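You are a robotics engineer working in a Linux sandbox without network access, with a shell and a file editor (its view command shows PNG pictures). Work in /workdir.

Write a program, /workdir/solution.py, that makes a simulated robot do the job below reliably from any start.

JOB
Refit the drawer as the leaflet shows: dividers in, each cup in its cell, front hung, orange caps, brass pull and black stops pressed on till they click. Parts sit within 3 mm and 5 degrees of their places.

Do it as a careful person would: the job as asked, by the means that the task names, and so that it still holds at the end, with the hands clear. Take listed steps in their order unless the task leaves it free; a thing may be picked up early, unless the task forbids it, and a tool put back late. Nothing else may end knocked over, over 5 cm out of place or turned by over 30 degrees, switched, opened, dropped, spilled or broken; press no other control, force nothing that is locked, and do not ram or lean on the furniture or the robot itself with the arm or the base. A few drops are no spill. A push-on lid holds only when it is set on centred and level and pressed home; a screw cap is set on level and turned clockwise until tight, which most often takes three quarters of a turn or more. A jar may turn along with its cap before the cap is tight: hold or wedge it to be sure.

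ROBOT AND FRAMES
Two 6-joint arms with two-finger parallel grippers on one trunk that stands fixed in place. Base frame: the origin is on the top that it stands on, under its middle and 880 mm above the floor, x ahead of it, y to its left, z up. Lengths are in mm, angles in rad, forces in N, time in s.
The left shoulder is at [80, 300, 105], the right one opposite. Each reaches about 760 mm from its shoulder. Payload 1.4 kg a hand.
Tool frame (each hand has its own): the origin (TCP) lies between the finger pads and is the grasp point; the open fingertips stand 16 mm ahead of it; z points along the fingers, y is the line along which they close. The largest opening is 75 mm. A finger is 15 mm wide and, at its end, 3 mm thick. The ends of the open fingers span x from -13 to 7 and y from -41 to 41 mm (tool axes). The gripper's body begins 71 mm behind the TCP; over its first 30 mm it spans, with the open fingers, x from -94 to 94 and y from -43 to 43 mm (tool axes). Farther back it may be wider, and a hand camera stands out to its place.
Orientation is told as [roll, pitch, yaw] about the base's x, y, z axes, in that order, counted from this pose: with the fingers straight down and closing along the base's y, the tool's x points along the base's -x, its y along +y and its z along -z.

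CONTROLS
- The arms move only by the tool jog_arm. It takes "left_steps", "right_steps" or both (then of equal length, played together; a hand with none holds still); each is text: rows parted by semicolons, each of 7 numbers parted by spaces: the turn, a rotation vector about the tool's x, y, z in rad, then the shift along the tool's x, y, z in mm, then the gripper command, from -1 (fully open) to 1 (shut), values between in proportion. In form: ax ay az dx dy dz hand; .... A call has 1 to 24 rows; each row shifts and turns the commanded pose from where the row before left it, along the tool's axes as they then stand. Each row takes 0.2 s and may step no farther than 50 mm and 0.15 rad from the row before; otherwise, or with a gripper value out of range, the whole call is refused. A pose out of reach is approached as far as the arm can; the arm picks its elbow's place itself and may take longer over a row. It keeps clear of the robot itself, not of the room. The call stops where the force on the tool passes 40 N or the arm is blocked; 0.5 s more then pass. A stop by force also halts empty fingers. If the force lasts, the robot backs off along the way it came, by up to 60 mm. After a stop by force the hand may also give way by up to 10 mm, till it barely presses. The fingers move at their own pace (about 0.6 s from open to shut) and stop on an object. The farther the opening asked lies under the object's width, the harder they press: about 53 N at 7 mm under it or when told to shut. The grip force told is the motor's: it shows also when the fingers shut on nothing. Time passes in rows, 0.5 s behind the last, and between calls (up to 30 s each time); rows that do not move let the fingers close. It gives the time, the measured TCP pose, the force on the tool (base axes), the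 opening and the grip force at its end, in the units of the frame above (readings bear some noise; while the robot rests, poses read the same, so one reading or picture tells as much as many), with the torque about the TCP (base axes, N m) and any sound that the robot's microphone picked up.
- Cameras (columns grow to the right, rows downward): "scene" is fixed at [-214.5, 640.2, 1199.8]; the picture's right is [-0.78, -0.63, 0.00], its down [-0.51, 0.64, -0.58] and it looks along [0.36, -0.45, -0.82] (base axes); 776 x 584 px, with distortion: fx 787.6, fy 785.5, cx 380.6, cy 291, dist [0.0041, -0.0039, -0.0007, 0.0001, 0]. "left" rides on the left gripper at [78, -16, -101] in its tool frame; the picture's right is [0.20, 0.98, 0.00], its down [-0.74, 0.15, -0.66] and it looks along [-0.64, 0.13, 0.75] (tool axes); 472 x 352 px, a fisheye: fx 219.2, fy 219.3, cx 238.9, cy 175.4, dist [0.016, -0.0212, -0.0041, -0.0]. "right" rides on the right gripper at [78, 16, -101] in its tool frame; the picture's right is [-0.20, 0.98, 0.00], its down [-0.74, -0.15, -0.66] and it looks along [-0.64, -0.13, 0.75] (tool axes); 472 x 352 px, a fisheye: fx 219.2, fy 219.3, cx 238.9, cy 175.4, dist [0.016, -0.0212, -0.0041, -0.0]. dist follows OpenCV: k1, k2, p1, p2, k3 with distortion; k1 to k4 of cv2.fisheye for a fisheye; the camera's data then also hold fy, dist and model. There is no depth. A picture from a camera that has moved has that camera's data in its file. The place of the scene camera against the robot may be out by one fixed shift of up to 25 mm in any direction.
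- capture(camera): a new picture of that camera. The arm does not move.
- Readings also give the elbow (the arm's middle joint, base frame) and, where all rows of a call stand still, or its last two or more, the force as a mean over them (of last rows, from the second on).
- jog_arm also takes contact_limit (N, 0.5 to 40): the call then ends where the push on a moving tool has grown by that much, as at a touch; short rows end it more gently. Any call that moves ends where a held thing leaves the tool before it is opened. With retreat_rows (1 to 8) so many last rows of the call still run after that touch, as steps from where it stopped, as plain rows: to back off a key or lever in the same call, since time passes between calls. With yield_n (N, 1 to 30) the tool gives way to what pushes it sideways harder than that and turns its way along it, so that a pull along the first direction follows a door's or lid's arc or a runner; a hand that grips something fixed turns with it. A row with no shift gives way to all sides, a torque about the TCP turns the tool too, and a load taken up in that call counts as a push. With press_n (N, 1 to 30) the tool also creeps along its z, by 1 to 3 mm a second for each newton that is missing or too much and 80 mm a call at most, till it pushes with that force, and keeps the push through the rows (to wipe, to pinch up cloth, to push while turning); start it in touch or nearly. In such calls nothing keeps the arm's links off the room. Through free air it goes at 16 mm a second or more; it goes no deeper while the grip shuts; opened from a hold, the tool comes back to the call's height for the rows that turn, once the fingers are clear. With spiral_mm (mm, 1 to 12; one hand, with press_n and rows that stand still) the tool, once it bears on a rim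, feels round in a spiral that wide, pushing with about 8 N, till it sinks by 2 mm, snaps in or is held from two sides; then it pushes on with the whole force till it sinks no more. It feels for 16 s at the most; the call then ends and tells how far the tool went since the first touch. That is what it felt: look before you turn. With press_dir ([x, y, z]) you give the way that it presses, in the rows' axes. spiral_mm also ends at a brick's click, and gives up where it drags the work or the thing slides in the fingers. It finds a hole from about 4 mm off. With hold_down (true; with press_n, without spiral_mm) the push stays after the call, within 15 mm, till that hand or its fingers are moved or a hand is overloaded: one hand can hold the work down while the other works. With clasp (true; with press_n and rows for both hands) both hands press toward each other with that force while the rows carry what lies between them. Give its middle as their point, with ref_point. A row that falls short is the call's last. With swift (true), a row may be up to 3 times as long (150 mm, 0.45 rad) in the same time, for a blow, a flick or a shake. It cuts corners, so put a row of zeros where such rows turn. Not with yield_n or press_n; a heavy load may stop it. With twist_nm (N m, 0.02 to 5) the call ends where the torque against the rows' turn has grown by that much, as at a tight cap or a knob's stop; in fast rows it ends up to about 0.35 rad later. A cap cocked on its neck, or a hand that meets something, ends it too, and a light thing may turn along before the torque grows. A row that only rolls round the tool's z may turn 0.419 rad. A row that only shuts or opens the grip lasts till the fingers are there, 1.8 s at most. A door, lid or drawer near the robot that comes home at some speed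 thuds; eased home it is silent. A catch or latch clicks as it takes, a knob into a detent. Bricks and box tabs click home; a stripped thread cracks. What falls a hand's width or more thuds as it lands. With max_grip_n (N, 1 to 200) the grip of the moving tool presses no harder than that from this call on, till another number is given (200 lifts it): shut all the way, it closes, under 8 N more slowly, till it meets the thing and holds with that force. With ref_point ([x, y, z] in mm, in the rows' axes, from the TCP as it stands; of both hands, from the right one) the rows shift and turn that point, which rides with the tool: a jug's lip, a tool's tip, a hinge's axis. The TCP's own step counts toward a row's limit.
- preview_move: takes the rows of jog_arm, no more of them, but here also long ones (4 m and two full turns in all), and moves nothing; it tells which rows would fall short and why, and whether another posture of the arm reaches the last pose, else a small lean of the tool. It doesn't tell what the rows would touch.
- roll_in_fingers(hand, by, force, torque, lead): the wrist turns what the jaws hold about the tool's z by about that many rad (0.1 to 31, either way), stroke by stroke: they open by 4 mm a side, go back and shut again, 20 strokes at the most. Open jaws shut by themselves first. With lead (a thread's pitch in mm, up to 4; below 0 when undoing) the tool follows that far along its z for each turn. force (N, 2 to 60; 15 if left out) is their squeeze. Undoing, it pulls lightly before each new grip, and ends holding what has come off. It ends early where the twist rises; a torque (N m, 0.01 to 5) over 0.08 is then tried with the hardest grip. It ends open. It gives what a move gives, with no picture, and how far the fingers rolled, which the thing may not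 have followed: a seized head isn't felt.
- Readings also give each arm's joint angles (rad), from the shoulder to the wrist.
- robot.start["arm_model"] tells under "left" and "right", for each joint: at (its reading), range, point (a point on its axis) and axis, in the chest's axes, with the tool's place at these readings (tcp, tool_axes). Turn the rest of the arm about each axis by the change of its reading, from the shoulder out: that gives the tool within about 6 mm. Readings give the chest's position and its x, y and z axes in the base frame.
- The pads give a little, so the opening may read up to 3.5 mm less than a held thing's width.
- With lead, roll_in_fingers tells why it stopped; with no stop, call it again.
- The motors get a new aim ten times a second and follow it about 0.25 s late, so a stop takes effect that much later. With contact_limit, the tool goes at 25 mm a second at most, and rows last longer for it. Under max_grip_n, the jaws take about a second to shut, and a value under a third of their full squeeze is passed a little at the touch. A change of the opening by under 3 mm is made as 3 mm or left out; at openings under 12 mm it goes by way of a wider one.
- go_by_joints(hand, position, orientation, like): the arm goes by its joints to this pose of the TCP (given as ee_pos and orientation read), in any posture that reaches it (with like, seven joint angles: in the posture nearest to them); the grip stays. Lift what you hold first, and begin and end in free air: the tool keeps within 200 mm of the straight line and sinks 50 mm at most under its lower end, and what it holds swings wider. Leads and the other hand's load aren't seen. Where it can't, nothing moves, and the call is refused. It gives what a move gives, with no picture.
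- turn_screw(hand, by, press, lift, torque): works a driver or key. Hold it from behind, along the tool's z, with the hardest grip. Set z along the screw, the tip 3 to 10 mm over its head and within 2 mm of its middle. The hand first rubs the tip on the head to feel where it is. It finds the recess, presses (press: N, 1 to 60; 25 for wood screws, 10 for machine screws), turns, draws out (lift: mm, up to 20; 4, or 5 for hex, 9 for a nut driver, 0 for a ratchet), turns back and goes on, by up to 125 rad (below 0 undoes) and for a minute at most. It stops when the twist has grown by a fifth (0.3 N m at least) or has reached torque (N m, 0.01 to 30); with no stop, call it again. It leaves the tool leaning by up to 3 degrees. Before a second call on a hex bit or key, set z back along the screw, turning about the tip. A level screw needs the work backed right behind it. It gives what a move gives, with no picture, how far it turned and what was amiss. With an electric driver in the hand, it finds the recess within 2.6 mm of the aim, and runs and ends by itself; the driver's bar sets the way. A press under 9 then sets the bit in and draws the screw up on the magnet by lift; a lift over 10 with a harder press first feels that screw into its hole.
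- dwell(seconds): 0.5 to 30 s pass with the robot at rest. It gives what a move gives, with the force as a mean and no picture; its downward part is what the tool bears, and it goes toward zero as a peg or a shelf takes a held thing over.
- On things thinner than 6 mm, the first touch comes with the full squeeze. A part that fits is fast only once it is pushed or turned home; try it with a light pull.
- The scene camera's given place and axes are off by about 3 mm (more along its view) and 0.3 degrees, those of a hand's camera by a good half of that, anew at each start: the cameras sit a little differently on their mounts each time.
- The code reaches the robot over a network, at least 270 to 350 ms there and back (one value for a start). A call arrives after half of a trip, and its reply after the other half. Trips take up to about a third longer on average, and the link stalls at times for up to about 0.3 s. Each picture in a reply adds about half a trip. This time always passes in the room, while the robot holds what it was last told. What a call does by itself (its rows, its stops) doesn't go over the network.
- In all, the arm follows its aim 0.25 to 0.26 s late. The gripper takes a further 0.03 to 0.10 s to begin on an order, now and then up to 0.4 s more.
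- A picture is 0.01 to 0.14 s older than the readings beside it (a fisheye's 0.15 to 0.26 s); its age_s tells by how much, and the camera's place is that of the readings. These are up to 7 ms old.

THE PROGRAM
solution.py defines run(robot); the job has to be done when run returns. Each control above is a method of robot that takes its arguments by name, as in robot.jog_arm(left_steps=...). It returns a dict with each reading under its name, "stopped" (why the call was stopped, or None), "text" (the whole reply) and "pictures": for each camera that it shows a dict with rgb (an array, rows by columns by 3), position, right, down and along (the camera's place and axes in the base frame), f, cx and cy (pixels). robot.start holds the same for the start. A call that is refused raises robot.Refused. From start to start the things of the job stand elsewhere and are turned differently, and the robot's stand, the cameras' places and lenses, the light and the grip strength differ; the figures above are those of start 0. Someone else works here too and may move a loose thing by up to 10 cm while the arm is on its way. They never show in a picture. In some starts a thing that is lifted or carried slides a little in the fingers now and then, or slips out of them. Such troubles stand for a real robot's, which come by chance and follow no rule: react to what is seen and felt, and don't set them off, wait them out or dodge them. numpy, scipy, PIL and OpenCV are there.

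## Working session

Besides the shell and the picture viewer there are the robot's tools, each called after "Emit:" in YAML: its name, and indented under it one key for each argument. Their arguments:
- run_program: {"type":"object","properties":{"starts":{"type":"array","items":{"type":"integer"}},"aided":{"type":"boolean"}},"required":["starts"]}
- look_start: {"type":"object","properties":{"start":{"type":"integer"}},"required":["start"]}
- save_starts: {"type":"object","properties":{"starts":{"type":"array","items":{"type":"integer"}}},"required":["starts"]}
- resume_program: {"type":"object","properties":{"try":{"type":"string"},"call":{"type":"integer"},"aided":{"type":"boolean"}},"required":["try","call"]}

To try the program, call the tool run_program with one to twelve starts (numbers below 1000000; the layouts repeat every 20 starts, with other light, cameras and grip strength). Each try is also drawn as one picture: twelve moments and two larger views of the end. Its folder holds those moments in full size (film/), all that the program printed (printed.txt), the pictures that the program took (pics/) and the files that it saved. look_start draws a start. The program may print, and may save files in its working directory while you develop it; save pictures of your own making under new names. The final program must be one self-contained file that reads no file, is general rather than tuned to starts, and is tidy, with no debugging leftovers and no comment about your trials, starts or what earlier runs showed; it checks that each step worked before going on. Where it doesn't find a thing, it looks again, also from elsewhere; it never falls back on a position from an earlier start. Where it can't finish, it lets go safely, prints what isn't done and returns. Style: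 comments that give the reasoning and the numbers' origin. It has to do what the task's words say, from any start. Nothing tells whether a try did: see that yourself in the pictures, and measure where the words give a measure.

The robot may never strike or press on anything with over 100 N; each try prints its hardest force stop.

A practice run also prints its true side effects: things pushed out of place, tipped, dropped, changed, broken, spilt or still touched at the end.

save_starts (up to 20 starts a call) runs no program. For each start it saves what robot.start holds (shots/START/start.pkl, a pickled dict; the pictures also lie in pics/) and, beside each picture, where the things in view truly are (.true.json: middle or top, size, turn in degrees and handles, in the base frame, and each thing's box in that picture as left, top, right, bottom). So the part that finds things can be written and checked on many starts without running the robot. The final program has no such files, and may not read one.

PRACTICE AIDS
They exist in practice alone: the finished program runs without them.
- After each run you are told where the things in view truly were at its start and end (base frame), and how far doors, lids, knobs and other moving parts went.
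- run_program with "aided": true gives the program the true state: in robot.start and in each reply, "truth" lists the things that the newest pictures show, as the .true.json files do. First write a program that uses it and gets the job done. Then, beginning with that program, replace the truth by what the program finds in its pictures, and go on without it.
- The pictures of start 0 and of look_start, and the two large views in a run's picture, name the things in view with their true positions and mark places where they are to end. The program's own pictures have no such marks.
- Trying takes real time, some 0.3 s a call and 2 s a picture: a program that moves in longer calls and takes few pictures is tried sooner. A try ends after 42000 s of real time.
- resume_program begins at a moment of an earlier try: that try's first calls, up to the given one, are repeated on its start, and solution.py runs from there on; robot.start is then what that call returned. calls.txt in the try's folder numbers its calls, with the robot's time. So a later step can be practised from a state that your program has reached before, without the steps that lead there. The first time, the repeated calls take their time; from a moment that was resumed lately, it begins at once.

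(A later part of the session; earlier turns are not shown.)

```bash
cd /workdir && cat src/c_vision.py src/d_arm.py
```

```text
# ---------------------------------------------------------------- pictures

def camera_pose(picture):
    pose = frame(picture["position"])
    u, _, vt = np.linalg.svd(np.array([picture["right"], picture["down"], picture["along"]]).T)
    pose[:3, :3] = u @ vt
    return pose


class Lens:
    """A hand camera's fisheye."""

    def __init__(self, picture):
        self.focal = np.array([picture["f"], picture["fy"]])
        self.centre = np.array([picture["cx"], picture["cy"]])
        self.dist = np.r_[np.asarray(picture["dist"])[::-1], 1]
        self.shape = picture["rgb"].shape[:2]

    def project(self, points):
        off_axis = norm(points[..., :2], axis=-1) + 1e-9
        angle = np.arctan2(off_axis, points[..., 2])
        bounded = np.minimum(angle, 1.2)            # the polynomial folds back farther out
        scale = angle * np.polyval(self.dist, bounded ** 2) / off_axis
        return points[..., :2] * scale[..., None] * self.focal + self.centre

    def mask(self, hand, mount):
        """The pixels that show the room: inside the image circle and beside the own hand."""
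        covered = np.zeros(self.shape, np.uint8)
        weights = np.linspace(0, 1, 5)[:, None, None, None]
        for corners in carry(inv(mount), hand.corners):
            filled = (corners[:, None] * weights + corners[None] * (1 - weights)).reshape(-1, 3)
            cv2.fillConvexPoly(covered, cv2.convexHull(self.project(filled).astype(np.int32)), 1)
        free = np.zeros(self.shape, np.uint8)
        cv2.circle(free, tuple(int(v) for v in self.centre), 228, 1, -1)
        free[:2] = free[-2:] = free[:, :2] = free[:, -2:] = 0
        return (free > 0) & (cv2.dilate(covered, np.ones((5, 5), np.uint8)) == 0)


class View:
    """A camera at a pose in the kit's frame, with or without a picture."""

    def __init__(self, lens, pose, mask, rgb=None):
        self.lens, self.pose, self.mask = lens, pose, mask
        if rgb is not None:
            # Logarithms make a contrast the same in light and shade; colour counts double,
            # since shadows change it little.
            self.logs = np.log(rgb.astype(np.float32) + 12)
            self.tones = 2 * self.logs - self.logs.mean(2, keepdims=True)

    def pixels(self, points):
        return self.lens.project((points - self.pose[:3, 3]) @ self.pose[:3, :3])

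    def shows(self, points, solids):
        """Which points are in the picture with nothing in front of them."""
        column, row = np.rint(self.pixels(points)).astype(int).T
        seen = self.mask[row.clip(0, self.mask.shape[0] - 1), column.clip(0, self.mask.shape[1] - 1)]
        seen[seen] = ~hidden(points[seen], self.pose[:3, 3], solids)
        return seen

    def detail(self, points):
        """How well it shows level edges at these points: best from 150 mm or less, straight above."""
        rays = self.pose[:3, 3] - points
        distance = norm(rays, axis=-1)
        return np.minimum(150 / distance, 1) * np.maximum(rays[..., 2], 0) / distance

    def visible_edges(self, things, solids):
        edges = np.concatenate([thing.edges(self.pose[:3, 3]) for thing in things])
        for share in (0.15, 0.85):
            edges = edges[self.shows(edges[:, 0] * share + edges[:, 1] * (1 - share), solids)]
        return edges[norm(self.pixels(edges[:, 0]) - self.pixels(edges[:, 1]), axis=1) > 2]

    def slopes(self, edges, centre):
        """Per edge piece: pixels that it moves sideways for each mm and rad of a motion about
        centre, its normal in the picture, and a weight that grows with its length there."""
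        along = self.pixels(edges[:, 1]) - self.pixels(edges[:, 0])
        length = norm(along, axis=1) + 1e-9
        normal = along[:, ::-1] * (-1, 1) / length[:, None]
        middle = edges.mean(1)
        moves = self.pixels(middle[:, None] + 0.01 * np.eye(3)) - self.pixels(middle)[:, None]
        slope = (moves * normal[:, None]).sum(2) / 0.01
        return np.hstack([slope, np.cross(middle - centre, slope)]), normal, np.minimum(length / 12, 1)

    def contrasts(self, edges, normal, reach, step):
        """Per edge piece: the contrast across it at offsets from -reach to reach pixels."""
        shares = np.linspace(0.12, 0.88, 7)[:, None]
        spots = self.pixels(edges[:, :1] * (1 - shares) + edges[:, 1:] * shares)
        offsets = np.arange(-reach - 1, reach + 1.01, step)
        grid = (spots[:, :, None] + offsets[:, None] * normal[:, None, None]).astype(np.float32)
        if not len(edges):
            return np.zeros((0, len(offsets) - round(2 / step)))
        tones = cv2.remap(self.tones, grid.reshape(-1, len(offsets), 2), None, cv2.INTER_CUBIC,
                          borderMode=cv2.BORDER_REPLICATE).reshape(*grid.shape[:3], 3).mean(1)
        span = round(2 / step)
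        return norm(tones[:, span:] - tones[:, :-span], axis=2) / np.sqrt(3)


PIXEL_NOISE = 0.5       # how well one edge piece is located, in pixels


def probe(sights, move, centre, reach, step):
    """Slopes, weights and contrasts of the edges of all sights (view, edges) after a motion."""
    found = []
    for view, edges in sights:
        edges = carry(move, edges)
        slopes, normal, weight = view.slopes(edges, centre)
        found.append((slopes, weight, view.contrasts(edges, normal, reach, step)))
    return [np.concatenate(column) for column in zip(*found)]


def rough_fit(sights, centre, spread):
    """Search the motions that the covariance spread allows, from blurred to sharp contrasts."""
    root = np.linalg.cholesky(spread)
    slopes = np.concatenate([view.slopes(edges, centre)[0] for view, edges in sights]) @ root
    blur = np.percentile(norm(slopes, axis=1), 80)
    reach = int(np.clip(3 * blur + 10, 12, 45))
    _, weight, contrast = probe(sights, np.eye(4), centre, reach, 1.0)
    contrast = contrast / (contrast + 0.15)         # a faint edge counts nearly like a strong one
    slopes, rows = slopes.astype(np.float32), np.arange(len(slopes)) * (2 * reach + 1)
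    tries, scatter = RNG.normal(size=(3000, 6)).astype(np.float32), 0.5
    for width in np.geomspace(np.clip(blur / 3, 1, 3), 0.7, 7):
        ridge = gaussian_filter1d(contrast, width, axis=1)
        ridge = (ridge - uniform_filter1d(ridge, 21, axis=1)) * weight[:, None] * width
        ridge[:, [0, -1]] = 0
        offsets = (tries @ slopes.T + (reach + 0.5)).astype(np.int32).clip(0, 2 * reach)
        score = ridge.ravel()[rows + offsets].sum(1) - 0.15 * (tries ** 2).sum(1)
        best = tries[np.argsort(-score)[:80]]
        noise = RNG.normal(size=(1600, 6)) * RNG.uniform(0.1, 1, (1600, 1)) * scatter
        tries = np.concatenate([best, np.repeat(best, 20, 0) + noise]).astype(np.float32)
        scatter *= 0.62
    return root @ best[0]


def register(sights, centre, spread):
    """Find the motion about centre that lays the edges on those in the pictures.

    Gives the motion (shift and turn), the information that the pictures hold about it, and for
    each edge piece how surely it has found a partner, and the most that this could be.
    """
    count = sum(len(edges) for _, edges in sights)
    if count < 4:
        return np.zeros(6), np.zeros((6, 6)), np.zeros(count), np.zeros(count)
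    step = rough_fit(sights, centre, spread)
    for widths in ((1.5, 1.2, 1.0), (0.8, 0.6, 0.6, 0.6)):
        slopes, weight, contrast = probe(sights, motion(step, centre), centre + step[:3], 5, 0.5)
        before, here, after = contrast[:, :-2], contrast[:, 1:-1], contrast[:, 2:]
        peak = (here > before) & (here >= after) & (here > 0.03)
        shift = 0.5 * (before - after) / np.minimum(before - 2 * here + after, -1e-9)
        place = (np.arange(1, contrast.shape[1] - 1) + np.where(peak, shift, 0)) * 0.5 - 5
        strength = np.where(peak, here / (here + 0.12), 0)
        rows, more = np.arange(len(slopes)), np.zeros(6)
        for width in widths:
            odds = strength * np.exp(-0.5 * ((place - (slopes @ more)[:, None]) / width) ** 2)
            partner = odds.argmax(1)
            trust = weight * odds[rows, partner] ** 2 / (odds.sum(1) + 1e-9)
            information = slopes.T @ (slopes * trust[:, None]) / PIXEL_NOISE ** 2
            pull = slopes.T @ (trust * place[rows, partner]) / PIXEL_NOISE ** 2
            more = np.linalg.solve(information + inv(spread), pull - inv(spread) @ step)
        step = gap(frame(centre), frame(centre + step[:3] + more[:3], more[3:]) @ frame(turn=step[3:]))
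    return step, information, trust, weight


def spread_of(shifts, turns, axes=np.eye(3)):
    """The covariance of a pose with these standard errors along and about the given axes."""
    both = np.kron(np.eye(2), axes)
    return both @ np.diag(np.r_[shifts, turns] ** 2) @ both.T



CELL = 1.5      # mm per cell of a map
MAP = np.stack(np.meshgrid(np.arange(384) * CELL - 280, np.arange(640) * CELL - 480, indexing="ij"), -1)


def edge_map(views, height):
    """The edges that the views show on a level plane; only those at that height add up.

    An edge is a complex number with twice its normal's angle, so that its sign doesn't matter.
    """
    points, total, weights = np.dstack([MAP, np.full(MAP.shape[:2], height)]), 0, 0.5
    for view in views:
        pixels = view.pixels(points).astype(np.float32)
        tones = cv2.GaussianBlur(cv2.remap(view.tones, pixels, None, cv2.INTER_LINEAR), (0, 0), 0.7)
        along_x, along_y = np.gradient(tones, axis=(0, 1))
        edges = ((along_x + 1j * along_y) ** 2).mean(2)
        weight = view.detail(points) * cv2.remap(view.mask.astype(np.uint8), pixels, None, cv2.INTER_NEAREST)
        total, weights = total + weight * edges / (np.abs(edges) + 0.05 ** 2), weights + weight
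    return total / weights


def matches(edges, outline, yaws, count):
    """The likeliest places (x, y, yaw) of an outline of level edge pieces on a map, with scores."""
    spectrum, scores = fft2(edges.astype(np.complex64)), []
    shares = np.linspace(0.05, 0.95, 10)[:, None, None]
    for yaw in yaws:
        turned = carry(upright(0, 0, 0, yaw), outline)
        along = (turned[:, 1] - turned[:, 0]) @ (1, 1j, 0)
        cells = np.rint((turned[:, 0] * shares + turned[:, 1] * (1 - shares)) / CELL).astype(int)
        stamp = np.zeros(edges.shape, np.complex64)
        np.add.at(stamp, (cells[..., 0], cells[..., 1]), np.tile(-along ** 2 / np.abs(along), (10, 1)))
        scores.append(ifft2(spectrum * fft2(stamp).conj()).real / (10 * np.abs(along).sum()))
    best = np.max(scores, 0)
    peaks = np.argwhere(best == maximum_filter(best, 9))
    peaks = peaks[np.argsort(-best[tuple(peaks.T)])[:count]]
    return [(*MAP[i, j], yaws[np.argmax([score[i, j] for score in scores])], best[i, j]) for i, j in peaks]


def colour_at(points, views, solids):
    """The middling colour at some points, as logarithms: red and blue over green, brightness."""
    samples = [np.zeros((0, 3))]
    for view in views:
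        column, row = np.rint(view.pixels(points[view.shows(points, solids)])).astype(int).T
        samples.append(view.logs[row, column])
    samples = np.concatenate(samples) @ np.array([(1, -1, 0), (0, -1, 1), (1 / 3, 1 / 3, 1 / 3)]).T
    return np.median(samples, 0) if len(samples) else np.full(3, np.nan)

# ---------------------------------------------------------------- arms

JOINTS = [0, 1, 3, 4, 5, 6]     # the readings' third angle is always zero
ROW_TIME = 0.2

# Per joint, from the shoulder out.
STIFFNESS = np.array([85, 85, 85, 10, 10, 10]) * 1e3        # N mm per rad of command error
FRICTION = np.array([6, 17, 15, 12, 11, 10]) * 1e-3         # rad of command error before it moves
PLAY = np.array([2.9, 0.8, 0.5, 1.7, 1.7, 2.3]) * 1e-3      # rad that the link trails the motor
DELAY = np.array([0.08, 0.08, 0.08, 0.2, 0.2, 0.2])         # s that it trails a moving command
RUN_UP = np.array([14, 0, 0, 0, -24, 24]) * 1e-3            # rad, for joints that a descent leaves still

# What the pictures teach about an arm, and how far each figure may be out at first: the base's
# shift and turn against the kit, the joints' zeros, their sag per 100 mm of the hand's lever,
# the camera's seat, and an error of each joint that holds only near the present posture.
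BASE, ZERO, SAG, SEAT, NEAR = (slice(i, i + 6) for i in range(0, 30, 6))
DOUBT = np.array([30, 30, 8, 0.02, 0.02, 0.08] + [0.01, 0.02, 0.02, 0.045, 0.045, 0.045]
                 + [1e-4, 0.004, 0.004, 0.015, 0.015, 0.005] + [1.5, 1.5, 2, 0.003, 0.003, 0.003]
                 + [0.0015, 0.0015, 0.0015, 0.0025, 0.0025, 0.0025])
VIEW_NOISE = spread_of([0.15] * 3, [0.001] * 3)     # what the edge model itself is out by


class Arm:
    """One arm. Its angles are the motors' readings, less the play."""

    def __init__(self, robot, side):
        self.robot, self.side, self.sign = robot, side, 1 if side == "left" else -1
        start, model = robot.start, robot.start["arm_model"][side]
        chest = np.array(start["chest position"])
        self.rest = np.array(model["at"])[JOINTS]
        self.limits = np.array(model["range"])[JOINTS].T
        self.points = np.array(model["point"])[JOINTS] + chest
        self.axes = unit(np.array(model["axis"])[JOINTS])
        self.screws = np.zeros((6, 4, 4))
        self.screws[:, :3, :3] = np.cross(np.eye(3), self.axes[:, None])
        self.screws[:, :3, 3] = np.cross(self.points, self.axes)
        self.rest_tool = frame(model["tcp"] + chest, turn_of(np.array(model["tool_axes"]).T))
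        self.lens = Lens(start["pictures"][side])
        self.mount = inv(self.told_pose(start)) @ camera_pose(start["pictures"][side])
        self.state, self.spread = np.zeros(30), np.diag(DOUBT ** 2)
        self.state[0] = -300        # first guess: the drawer is amid the space that both hands reach
        self.motors, self.play = np.array(start[side + "_joint angles"])[JOINTS], np.zeros(6)
        # Per joint, how far the command must lead: a part for either way, and one that changes
        # sign with the way. Their spread is in units of one move's scatter.
        self.leads = np.stack([np.zeros(6), FRICTION + PLAY], 1)
        self.lead_spread = np.tile(np.diag([2.0, 0.7]), (6, 1, 1))
        self.tie, self.ties, self.settled = self.mount, 0, False
        self.work = self.load = None        # the part that it last touched, and the one that it holds
        self.in_hand = self.grip = self.hand_opening = None
        self.forearm = Thing("forearm")
        self.forearm.block((-40, 300), (-45, 45), (-45, 70), spacing=60)
        self.pedestal = Thing("pedestal")
        self.pedestal.block((-50, 50), (-50, 50), (0, 150), spacing=60)
        x, y, _ = -self.points[0]           # the robot's mast, between the two pedestals
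        self.pedestal.block((x - 60, x + 50), (y - 50, y + 50), (0, 600), spacing=60)
        self.read(start)
        self.command, self.synced, self.asked_opening = self.motors, False, self.opening
        self.seen_at = self.home = self.angles

    # -- kinematics

    def chain(self, angles):
< truncated lines 278-307 >
...state if state is None else state)[..., SEAT]
        return self.mount @ frame(seat[..., :3], seat[..., 3:])

    def camera(self, state=None):
        return self.tool(state=state) @ self.seat(state)

    def slopes(self, angles):
        """The Jacobian in the kit's axes."""
        return np.kron(np.eye(2), self.base(self.state)[:3, :3]) @ self.chain(angles + self.state[ZERO])[1]

    def solve(self, pose, guess=None):
        """Angles that put the tool at pose; not a number where there are none."""
        if guess is None:
            # Turn the resting posture toward the pose, and its last joint to the pose's yaw.
            local = inv(self.base(self.state)) @ pose
            offset = carry(local, np.array([[-44.0, 0, -180]]))[..., 0, :] - self.points[0]
            bearing = np.arctan2(offset[..., 1], offset[..., 0])
            yaw = np.arctan2(-local[..., 0, 1], local[..., 1, 1])
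            guess = np.broadcast_to(self.rest, bearing.shape + (6,)).copy()
            guess[..., 0] = bearing * self.axes[0, 2]
            guess[..., 5] = (yaw - bearing + np.pi) % (2 * np.pi) - np.pi
        angles = np.broadcast_to(guess, pose.shape[:-2] + (6,)).copy()
        for _ in range(16):
            error = gap(self.tool(angles), pose)[..., None]
            step = np.linalg.solve(self.slopes(angles) + 1e-9 * np.eye(6), error)[..., 0]
            size = np.abs(step).max(-1, keepdims=True)
            angles += step * np.minimum(1, 0.4 / (size + 1e-12))
            if size.max() < 2e-5:
                break
        return np.where(size < 1e-3, angles, np.nan)

    def margin(self, angles):
        """How far the nearest joint is from its limit; -1 where there are no angles."""
        free = np.minimum(angles - self.limits[0], self.limits[1] - angles).min(-1)
        return np.nan_to_num(free, nan=-1.0)

    def elbow_room(self, angles):
        """Roughly, the mm that hand, camera and load have to spare from the own base and upper arm."""
        tool, _, places = self.chain(angles)
        points, radii = np.array([(0, 0, -100), self.mount[:3, 3]]), [115, 70]
        if self.load:
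            ends = carry(self.in_hand, self.load.skin[::10])
            points, radii = np.vstack([points, ends]), radii + [60] * len(ends)
        points, spare = carry(tool, points), []
        for low, high in ((places[..., 0, :] * (1, 1, 0), places[..., 1, :]),
                          (places[..., 1, :], places[..., 2, :])):
            bone, offset = (high - low)[..., None, :], points - low[..., None, :]
            share = ((offset * bone).sum(-1) / (bone ** 2).sum(-1)).clip(0, 1)
            spare.append((norm(offset - share[..., None] * bone, axis=-1) - radii).min(-1))
        return np.minimum(*spare)

    # -- learning from pictures

    def camera_slopes(self):
        return gap(self.camera(), self.camera(self.state + 1e-5 * np.eye(30))).T / 1e-5

    def camera_spread(self):
        """Let the near errors fade with the way gone, and tell how unsure the camera's pose is."""
        keep = np.ones(30)
        keep[NEAR] = np.exp(-norm(self.angles - self.seen_at) / 0.6 - 0.03)
        self.state, self.seen_at = self.state * keep, self.angles
        self.spread = self.spread * np.outer(keep, keep) + np.diag(DOUBT ** 2 * (1 - keep ** 2))
        slopes = self.camera_slopes()
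        return slopes @ self.spread @ slopes.T + VIEW_NOISE

    def learn(self, camera, information):
        """A Kalman step, given the camera's likeliest pose after a picture."""
        before = self.state
        for _ in range(3):
            slopes = self.camera_slopes()
            spread = slopes @ self.spread @ slopes.T + VIEW_NOISE
            gain = self.spread @ slopes.T @ inv(spread)
            self.state = before + gain @ (gap(self.camera(), camera) + slopes @ (self.state - before))
        self.spread = self.spread - gain @ (spread - inv(inv(spread) + information)) @ gain.T
        self.update_bodies()

    def learn_seat(self):
        """The pads hold a part in their middle. Where it seems to be off, the camera's seat is."""
        slopes = np.zeros(30)
        slopes[SEAT][:3] = self.mount[1, :3]
        pull = self.spread @ slopes
        gain = pull / (slopes @ pull + 0.6 ** 2)        # one picture tells it to about 0.6 mm
        self.state = self.state - gain * (self.in_hand @ self.grip.pose)[1, 3]
        self.spread = self.spread - np.outer(gain, pull)
        self.in_hand = inv(self.tool()) @ self.load.pose
        self.update_bodies()

    # -- readings

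    def told_pose(self, reply):
        turn = Rotation.from_euler("xyz", reply[self.side + "_orientation"]).as_rotvec()
        return frame(reply[self.side + "_ee_pos"], turn) @ DOWN

    def read(self, reply):
        self.opening, self.force = reply[self.side + "_opening"], reply[self.side + "_contact_force"]
        if self.work and any(sound in reply.get("heard", "") for sound in ("snap", "click")):
            self.work.snapped = True
        self.read_pose(self.told_pose(reply), np.array(reply[self.side + "_joint angles"])[JOINTS])

    def read_pose(self, told, motors):
        """Take the motors' angles from the told pose, which is steadier than their own readings."""
        for _ in range(3):
            tool, slopes, _ = self.chain(motors)
            motors = motors + np.linalg.solve(slopes, gap(tool, told))
        self.play = np.clip(self.play + motors - self.motors, -PLAY, PLAY)
        self.motors, self.angles = motors, motors - self.play
        self.update_bodies()

    def update_bodies(self):
        opening = round(self.opening)
        if opening != self.hand_opening:
            self.hand_opening, self.hand = opening, self.shape(opening)
            self.mask = self.lens.mask(make_hand(opening), self.mount)
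        self.hand.pose = self.tool()
        elbow, wrist = carry(self.base(self.state), self.chain(self.angles)[2][2:4])
        x, y, z = wrist - elbow
        self.forearm.pose = upright(*elbow, np.arctan2(y, x)) @ frame(turn=(0, -np.arctan2(z, np.hypot(x, y)), 0))
        self.pedestal.pose = self.base(self.state) @ frame(self.points[0] * (1, 1, 0))
        if self.load:
            self.load.pose = self.hand.pose @ self.in_hand

    def bodies(self):
        return [self.hand, self.forearm, self.pedestal]

    def shape(self, opening):
        """The gripper with its camera, a 20 mm cube on a stick."""
        hand = make_hand(opening)
        x, y, z = self.mount[:3, 3]
        hand.block((x - 13, x + 15), (y - 13, y + 13), (z + 9, z - 19), spacing=30)
        return hand

    def snap(self):
        """A picture. Its camera's place is the newest reading, by way of their mean tie at rest."""
        picture = self.robot.capture(camera=self.side)["pictures"][self.side]
        camera = camera_pose(picture)
        if self.settled:
            self.ties += 1
            step = gap(self.tie, inv(self.model(self.motors)) @ camera) / self.ties
            self.tie = motion(step, self.tie[:3, 3]) @ self.tie
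        self.read_pose(camera @ inv(self.tie), self.motors)
        self.settled = False
        return picture["rgb"]

    # -- moving

    def rows(self, commands):
        poses = self.model(np.vstack([self.command, commands]))
        steps = inv(poses[:-1]) @ poses[1:]
        grip = np.full((len(steps), 1), np.clip(1 - self.asked_opening / 37.5, -1, 1))
        table = np.hstack([turn_of(steps[:, :3, :3]), steps[:, :3, 3], grip])
        return {self.side + "_steps": "; ".join(" ".join("%.5f" % v for v in row) for row in table)}

    def can_follow(self, path, other=None, other_path=()):
        """Ask the robot, which knows best where it would meet itself. The other arm moves after."""
        rows = self.rows(np.vstack([path] + [path[-1]] * len(other_path)))
        if len(other_path):
            rows.update(other.rows(np.vstack([other.command] * len(path) + [other_path])))
        try:
            return "fall short" not in self.robot.preview_move(**rows)["text"]
        except self.robot.Refused:
            return False

    def send(self, commands, **options):
        """Command these motor angles, one set a row."""
        ends = np.vstack([self.command, np.clip(commands, *(self.limits + [[0.002], [-0.002]]))])
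        steps = gap(self.model(ends[:-1]), self.model(ends[1:]))
        rows = np.maximum(norm(steps[:, :3], axis=1) / 46, norm(steps[:, 3:], axis=1) / 0.14)
        commands = np.vstack([np.linspace(a, b, int(n) + 2)[1:]         # a row's limits: 50, 0.15
                              for a, b, n in zip(ends, ends[1:], rows)])
        for first in range(0, len(commands), 24):
            chunk = commands[first:first + 24]
            try:
                reply = self.robot.jog_arm(**self.rows(chunk), **options)
            except self.robot.Refused as refusal:
                raise Setback("a move was refused: %s" % refusal)
            self.command, self.settled = chunk[-1], False
            self.read(reply)
            if reply["stopped"] or "short" in reply["text"]:
                self.command, self.synced = self.motors, False
                raise Setback("the %s arm stopped: %s" % (self.side, reply["stopped"] or "no reach"))

    def sync(self):
        """In free air: set the command outright, since rows only tell changes of it."""
        pose = self.model(self.motors)
        turn = Rotation.from_matrix((pose @ DOWN)[:3, :3]).as_euler("xyz")
        try:
            reply = self.robot.go_by_joints(hand=self.side, position=pose[:3, 3].tolist(),
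                                            orientation=turn.tolist(),
                                            like=np.insert(self.motors, 2, 0).tolist())
        except self.robot.Refused:
            return
        self.command, self.synced = self.motors, True
        self.read(reply)

    def bearing(self, angles, force):
        """The command's lead that makes the soft joints push with force (N, kit's axes)."""
        return (np.swapaxes(self.slopes(angles)[..., :3, :], -1, -2) @ force[..., None])[..., 0] / STIFFNESS

    def follow(self, path, speed, settle=3, push=0.0, free=True):
        """Move along a path of angles, commanding ahead of friction and weight.

        speed (mm/s) and push (N, downward) hold for the whole path or for each of its points.
        The error left by a move through free air teaches how far ahead to command next time.
        """
        path = np.vstack([self.angles, path])
        # The way of the farthest point of the hand or of a divider, about 200 mm out.
        steps = gap(self.model(path[:-1]), self.model(path[1:]))
        ways = np.maximum(norm(steps[:, :3], axis=1), np.abs(np.diff(path, axis=0)).max(1) * 250)
        times = np.r_[0, np.cumsum(ways / speed + 1e-6)]
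        # An even pace with soft ends; these last longer for a fast move.
        even = np.ones(int(np.ceil(times[-1] / ROW_TIME)))
        eased = np.r_[0, np.cumsum(np.convolve(even, np.ones(2 + 2 * (np.min(speed) > 50))))]
        eased *= times[-1] / eased[-1]
        aims = np.stack([np.interp(eased, times, column) for column in path.T], 1)
        pushes = np.interp(eased, times[1:], np.broadcast_to(push, len(ways))) - self.weight()
        pace = np.vstack([aims[2:] - aims[:-2], np.zeros(6)]) / (2 * ROW_TIME)
        senses, sense, anchor, turned = [], np.zeros(6), aims[0].copy(), aims[0].copy()
        for aim in np.vstack([aims[2:], aims[-1]]):
            moving = (np.abs(aim - anchor) > 2e-3) | ((aim - anchor) * sense > 0)
            turned = np.where(moving & (np.sign(aim - anchor) != sense), anchor, turned)
            sense, anchor = np.where(moving, np.sign(aim - anchor), sense), np.where(moving, aim, anchor)
            senses.append(sense)
        commands = (aims[1:] + self.leads[:, 0] + np.array(senses) * self.leads[:, 1] + DELAY * pace
                    + self.bearing(aims[1:], pushes[1:, None] * (0, 0, -1)))
        self.send(np.vstack([commands] + [commands[-1]] * settle))
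        # The readings miss a turn back within the call, which takes up the play anew.
        sense = np.where(np.abs(aims[-1] - turned) > 8e-3, sense, 0)
        self.play = np.where(sense != 0, sense * PLAY, self.play)
        self.read_pose(self.model(self.motors), self.motors)
        self.lead_spread[:, 0, 0] += (norm(path[-1] - path[0]) / 0.8) ** 2 + 0.06
        self.settled = settle >= 3
        if free and self.settled:
            basis = np.stack([np.abs(sense), sense], 1)
            pull = (self.lead_spread @ basis[..., None])[..., 0]
            gain = pull / ((pull * basis).sum(1, keepdims=True) + 1)
            self.leads += gain * np.clip(aims[-1] - self.angles, -0.025, 0.025)[:, None]
            self.lead_spread -= gain[:, :, None] * pull[:, None]

    def holds(self, part):
        """Whether the fingers stand as far apart as with this part between them."""
        return -part.give < self.opening - self.grip.width < 2

    def weight(self):
        return self.load.weight if self.load else 0.0

    def reach(self, poses):
        """The angles, near the present ones, for these tool poses."""
        path = self.solve(np.array(poses), self.angles)
        if self.margin(path).min() < 0:
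            raise Setback("the %s arm cannot reach" % self.side)
        return path

    def slide(self, pose, speed, **options):
        """Go straight to a tool pose."""
        self.follow(self.reach(straight(self.tool(), pose)), speed, **options)

    def approach(self, poses, speed=9, free=True):
        """Come down on the first tool pose, and go on through the others at speed.

        Small corrections are lost in the friction. So each joint takes a run-up, always from
        the same side, and trails its command as it did the time before.
        """
        onward = [pose for a, b in zip(poses, poses[1:]) for pose in straight(a, b)]
        path = self.reach([raised(poses[0], 8), poses[0]] + onward)
        path[0] += RUN_UP
        self.follow(path, np.r_[30, 16, [speed] * len(onward)], free=free)

    def lift(self, height):
        """Go straight up by height, slowly at first; where the arm ends, stop short of it."""
        heights = np.linspace(0, height, int(height / 8) + 2)[1:]
        path = self.solve(np.array([raised(self.tool(), h) for h in heights]), self.angles)
        usable = np.logical_and.accumulate(self.margin(path) > 0)
        if usable.any():
            self.follow(path[usable], np.where(heights < 22, 25, 70)[usable])

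    def relax(self):
        """Put each command in the middle of its joint's friction, so that nothing presses."""
        slack = self.angles + self.leads[:, 0] + self.bearing(self.angles, np.array([0, 0, self.weight()]))
        count = int(np.abs(slack - self.command).max() / 0.04) + 1
        self.send(np.linspace(self.command, slack, count + 1)[1:])

    def set_opening(self, opening, **options):
        self.asked_opening = opening
        self.send(np.array([self.command] * 3), **options)
```

```bash
cd /workdir && cat src/e_bench.py
```

```text
# ---------------------------------------------------------------- looking and planning

LIMIT_MARGIN = 0.07     # rad kept from the joints' limits, for the commands that run ahead
TRANSIT_ROOM = 14       # mm kept from everything on fast moves
FAST, SLOW = 160, 16    # mm/s: through free air, and close to the work
GOOD_VIEW, FAIR_VIEW = 0.33, 0.26   # shares of the edges found; a wrong pose gets up to about 0.2
PART_SURE, PART_SEEN = 0.42, 0.24   # the same for a part


def resting_doubt(part, shift):
    """A part that stands on something can hardly tilt or change its height. A long one's place
    along its length is vague, since only its short ends tell it. A round one's turn is left as it is."""
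    shifts = shift * np.maximum(part.size[:2] / 100, 1)
    turn = shift / part.size.max() if len(part.turns) <= 2 else 0.001
    return spread_of((*shifts, 0.4), (0.004, 0.004, turn), part.pose[:3, :3])


class Bench:
    """What is known of the kit and both arms, and how to look and move among it."""

    def __init__(self, robot, parts):
        self.arms = self.left, self.right = Arm(robot, "left"), Arm(robot, "right")
        self.drawer, self.board, self.leaflet = make_drawer(), make_board(), make_leaflet()
        self.fixed = [self.drawer, self.board, self.leaflet]
        self.parts = parts

    def other(self, arm):
        return self.right if arm is self.left else self.left

    def obstacles(self, arm, but=()):
        """The solids around an arm, not counting its own hand."""
        things = self.fixed + [part for part in self.parts if part.found] + self.other(arm).bodies()
        return solids_of([thing for thing in things if thing not in but])

    def screens(self, arm, part):
        """What may hide a part's edges from an arm's camera, the part itself included."""
        return np.concatenate([self.obstacles(arm, but=[part]), part.solids()])

    def no_go(self, arm):
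        """The obstacles, and the 100 mm round each part that someone may have shifted."""
        solids = [self.obstacles(arm, but=[arm.load])]
        for part in self.parts:
            if part.found and part.movable and not part.placed and part is not arm.load:
                zone, (x, y, z) = Thing("zone"), part.pose[:3, 3]
                zone.block((x - 130, x + 130), (y - 130, y + 130), (0, z + part.size[2]), spacing=300)
                solids.append(zone.solids())
        return np.concatenate(solids)

    # -- pictures

    def look(self, arm):
        """Take a picture, and correct the arm's model by where the known things are in it."""
        rgb = arm.snap()
        spread = arm.camera_spread()
        view = View(arm.lens, arm.camera(), arm.mask, rgb)
        fit, pose, information = self.locate(arm, view, spread)
        if fit < GOOD_VIEW:
            # Try from other poses that the doubt allows; this is how the kit is first found.
            start, tries = view.pose, 60 if spread[0, 0] > 10 ** 2 else 6
            for step in RNG.multivariate_normal(np.zeros(6), spread, tries):
                view.pose = motion(step, start[:3, 3]) @ start
                fit, pose, information = max((fit, pose, information),
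                                             self.locate(arm, view, spread), key=lambda f: f[0])
                if fit >= GOOD_VIEW:
                    break
        view.located = fit >= FAIR_VIEW
        if view.located:
            arm.learn(pose, information)
        view.pose, view.arm = pose if view.located else arm.camera(), arm
        return view

    def locate(self, arm, view, spread):
        """The camera's pose that fits the picture best, searched near the view's present one."""
        landmarks = self.fixed + [part for part in self.parts if part.known]
        solids, pose = self.obstacles(arm), view.pose
        # One search reaches about 8 mm and 0.04 rad; after a long step, search again.
        scale = np.minimum(1, np.array([8, 8, 8, 0.04, 0.04, 0.04]) / np.sqrt(np.diag(spread)))
        spread = spread * np.outer(scale, scale)
        for _ in range(1 if scale.min() == 1 else 2):
            sights = [(view, view.visible_edges(landmarks, solids))]
            step, information, matched, total = register(sights, view.pose[:3, 3], spread)
            view.pose = inv(motion(step, view.pose[:3, 3])) @ view.pose
        view.pose, pose = pose, view.pose
        return matched.sum() / (total.sum() + 10), pose, information     # a few edges fit anywhere

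    def measure(self, part, views, spread):
        """Fit a part's pose to the views; spread is the doubt about it. Gives how well it fits."""
        sights = [(view, view.visible_edges([part], self.screens(view.arm, part))) for view in views]
        edges = np.concatenate([np.zeros((0, 2, 3))] + [edges for _, edges in sights])
        step, _, matched, total = register(sights, part.pose[:3, 3], spread)
        self.put(part, motion(step, part.pose[:3, 3]) @ part.pose)
        # Long edges fit a wrong part, place or way round too; ends, notches and brackets don't.
        across = np.abs(unit(edges[:, 1] - edges[:, 0]) @ part.pose[:3, part.size.argmax()]) < 0.9
        return (matched.sum() / (total.sum() + 0.5) + matched[across].sum() / (total[across].sum() + 1)) / 2

    def put(self, part, pose):
        part.pose = pose
        for arm in self.arms:
            if arm.load is part:
                arm.in_hand = inv(arm.hand.pose) @ pose

    def search(self, part, views, spread, tries=20):
        """Measure from several first guesses and keep the best, since one edge looks like the next."""
        start, fits = part.pose, []
        for step in [np.zeros(6), *RNG.multivariate_normal(np.zeros(6), spread, tries)]:
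            part.pose = motion(step, start[:3, 3]) @ start
            self.measure(part, views, spread / 4)
            fit = self.measure(part, views, spread / 16)
            away = gap(start, part.pose)
            fits.append((fit - away @ inv(spread) @ away / 300, fit, part.pose))
        _, fit, pose = max(fits, key=lambda one: one[0])
        self.put(part, pose)
        return fit

    def detect(self, twins, views, grounds):
        """Find parts of one kind that stand at one of these heights: by the outline of their
        tops, their colour, then all their edges."""
        part, tries = twins[0], []
        top = part.lines[(part.lines[..., 2] > part.lines[..., 2].max() - 1.5).all(1)]
        yaws = np.arange(0, np.pi, 3 * CELL / part.size.max()) if len(part.turns) <= 2 else [0]
        solids = solids_of(self.fixed + [one for one in self.parts if one.found])
        for ground in grounds:
            edges = edge_map(views, ground + top[..., 2].mean())
            for x, y, yaw, score in matches(edges, top, yaws, 20 + 8 * len(twins)):
                for flip in (0, np.pi) if len(part.turns) == 1 else (0,):
                    part.pose = upright(x, y, ground, yaw + flip)
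                    patches = carry(part.pose, part.patches)
                    near = [view for view in views if view.detail(patches).mean() > 0.15]
                    strangeness = norm((colour_at(patches, near, solids) - part.colour) / COLOUR_SCATTER)
                    borne = room(carry(part.pose, part.marks * (0.5, 0.5, 0)), solids).max() < max(part.stands) + 1
                    if strangeness < 3.5 and borne and room(patches, solids).min() > 0:
                        self.measure(part, near, resting_doubt(part, 4))
                        fit = self.measure(part, near, resting_doubt(part, 1))
                        tries.append((2 * fit + score - strangeness / 25, part.pose, near))
        twins = list(twins)
        for _, pose, near in sorted(tries, key=lambda one: -one[0])[:4 + 6 * len(twins)]:
            if twins and room(carry(pose, part.patches), solids).min() > 3:
                twins[-1].pose = pose
                if self.search(twins[-1], near, resting_doubt(twins[-1], 4)) > PART_SEEN:
                    twin = twins.pop()
                    twin.found = twin.known = True
                    solids = np.concatenate([solids, twin.solids()])

    def postures(self, arm, tools, works=()):
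        """Those of the tool poses that an arm can take in free air, and its angles there.

        The other hand is to have room at its tool poses in works.
        """
        angles, other = arm.solve(tools), self.other(arm)
        usable = np.flatnonzero(arm.margin(angles) > LIMIT_MARGIN)
        usable = usable[arm.elbow_room(angles[usable]) > 10]
        skins = carry(tools[usable], arm.hand.skin)
        clear = room(skins, self.no_go(arm)).min(1) > TRANSIT_ROOM + 6
        for work in [other.hand.pose, *works]:
            solids = solids_of([other.hand, other.forearm]) @ other.hand.pose @ inv(work)
            clear &= room(skins, solids).min(1) > 50
        return tools[usable[clear]], angles[usable[clear]]

    def look_from(self, arm, choices, works=()):
        """Look from the first of these postures that there is a way to."""
        other = self.other(arm)
        for angles in choices[:12]:
            path = self.route(arm, angles)
            if path is not None and len(works):
                # The other hand is to have 15 mm to spare, for its commands run ahead of it.
                nearer = frame(15 * unit(arm.tool(angles)[:3, 3] - works[0, :3, 3]))
                work = other.solve(nearer @ works, other.angles)
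                if not arm.can_follow(path[::-2][::-1], other, work[other.margin(work) > 0]):
                    continue
            if path is not None:
                self.travel(arm, path)
                return self.look(arm)
        raise Setback("the %s arm finds no place to look from" % arm.side)

    def view_of(self, arm, part, spread, views=(), works=()):
        """Look at a part from where that adds most to the views of it."""
        count, centre = 3000, carry(part.pose, part.size[None] * (0, 0, 0.5))[0]
        for farthest in (320, 320, 350, 400):
            tools = hand_pose((0, 0, 0), RNG.uniform(-np.pi, np.pi, count), RNG.uniform(-0.3, 0.7, count))
            # The part is to appear beside or below the fingers.
            spots = unit(RNG.uniform((-1.1, -0.7, 1), (1.1, 0.4, 1), (count, 3)))
            spots *= RNG.uniform(130, farthest, (count, 1))
            tools[:, :3, 3] = centre - carry(tools @ arm.seat(), spots[:, None])[:, 0]
            # Each arm stays on its own side, so that they never cross.
            tools, angles = self.postures(arm, tools[(tools[:, 1, 3] - centre[1]) * arm.sign > -60], works)
            if len(tools) >= 15:
                break
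            count *= 2
        solids = {one: self.screens(one, part) for one in self.arms}

        def told(view, owner):
            slopes, _, weight = view.slopes(view.visible_edges([part], solids[owner]), part.pose[:3, 3])
            return slopes.T @ (slopes * weight[:, None])

        known, costs = inv(spread) + sum(told(view, view.arm) for view in views), []
        for tool, way in zip(tools, norm(angles - arm.angles, axis=1)):
            doubt = np.diag(inv(known + told(View(arm.lens, tool @ arm.seat(), arm.mask), arm)))
            error = np.sqrt(doubt[:3].sum() + doubt[3:].sum() * (part.size.max() / 3) ** 2)
            costs.append(error * (1 + 0.15 * way))
        return self.look_from(arm, angles[np.argsort(costs)], works)

    def scout(self, arm, spots, views):
        """Look down on the spots that the views have shown least, from above all parts."""
        count = 2500
        points = RNG.uniform((-190, -30, 145), (200, 420, 190), (count, 3)) * (1, arm.sign, 1)
        tools, angles = self.postures(arm, hand_pose(points, RNG.uniform(-np.pi, np.pi, count),
                                                     RNG.uniform(-0.3, 0.4, count)))
        solids, rim = solids_of(self.fixed), self.drawer.lines.mean(1)[::4]
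        shown = np.reshape([view.detail(spots) * view.shows(spots, solids) for view in views], (-1, len(spots)))
        eyes, gains = np.reshape([view.pose[:3, 3] for view in views], (-1, 3)), []
        for tool, way in zip(tools, norm(angles - arm.angles, axis=1)):
            view = View(arm.lens, tool @ arm.seat(), arm.mask)
            # A second picture from nearly the same place tells little.
            seen = (0.4 + 4 * np.exp(-norm(eyes - view.pose[:3, 3], axis=1) / 50)) @ shown
            gain = np.sqrt(seen + view.detail(spots) * view.shows(spots, solids)) - np.sqrt(seen)
            # Without the drawer in it, a picture cannot be located.
            gains.append(gain.sum() * min(view.shows(rim, solids).sum() / 30, 1) ** 2 / (1 + 0.1 * way))
        return self.look_from(arm, angles[np.argsort(gains)[::-1]])

    # -- routes

    def route(self, arm, goal):
        """A path of angles to goal that keeps hand and load clear, or None.

        It is the straight one, bent by two sine waves per joint, which a random search adapts.
        """
        skin = arm.hand.skin
        if arm.load:
            skin = np.vstack([skin, carry(arm.in_hand, arm.load.skin)])
        solids, start = self.no_go(arm), arm.angles
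        span = norm(goal - start)
        shares = np.linspace(0, 1, int(np.clip(span / 0.08, 8, 23)))[:, None]
        waves = np.sin(np.pi * shares * (1, 2))
        direct = start + shares * (goal - start)
        low = np.minimum(arm.limits[0] + LIMIT_MARGIN, np.minimum(start, goal))
        high = np.maximum(arm.limits[1] - LIMIT_MARGIN, np.maximum(start, goal))

        def spare(paths):
            return np.stack([room(carry(arm.tool(paths), skin), solids).min(-1) - TRANSIT_ROOM,
                             arm.elbow_room(paths) / 2], -1)

        # Where an end is tight, the path may be as tight near that end.
        ends = np.minimum(spare(direct[[0, -1]]) - 1, 0)
        fade = np.clip(1 - shares * span / 0.5, 0, 1)
        allowed = np.minimum(ends[0] * fade, ends[1] * fade[::-1])
        bends, scatter = np.zeros((1, 2, 6)), np.array([0.25, 0.2, 0.2, 0.25, 0.2, 0.45])
        for _ in range(9):
            paths = np.clip(direct + waves @ bends, low, high)
            short = np.maximum(allowed - spare(paths), 0)
            order = np.argsort(short.sum((1, 2)) + 8 * norm(bends, axis=(1, 2)))
            if short[order[0]].max() < 1:
                break
            best = bends[order[:4]]
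            noise = RNG.normal(size=(32, 2, 6)) * scatter * [[1], [0.5]]
            bends, scatter = np.concatenate([best, best[RNG.integers(len(best), size=32)] + noise]), scatter * 0.8
        path, short = paths[order[0], 1:], short[order[0]]
        return path if short[:, 0].max() < TRANSIT_ROOM / 3 and arm.can_follow(path) else None

    def travel(self, arm, path):
        if path is None:
            raise Setback("the %s arm finds no clear way" % arm.side)
        if not arm.synced:
            arm.sync()
        arm.follow(path, FAST, settle=1)

    def go(self, arm, angles):
        if norm(angles - arm.angles) > 0.03:
            self.travel(arm, self.route(arm, angles))

    def make_way(self):
        """Bring the empty hands home. One may be able to leave only after the other."""
        for arm in self.arms * 2:
            if not arm.load and norm(arm.home - arm.angles) > 0.1:
                path = self.route(arm, arm.home)
                if path is not None:
                    self.travel(arm, path)
```

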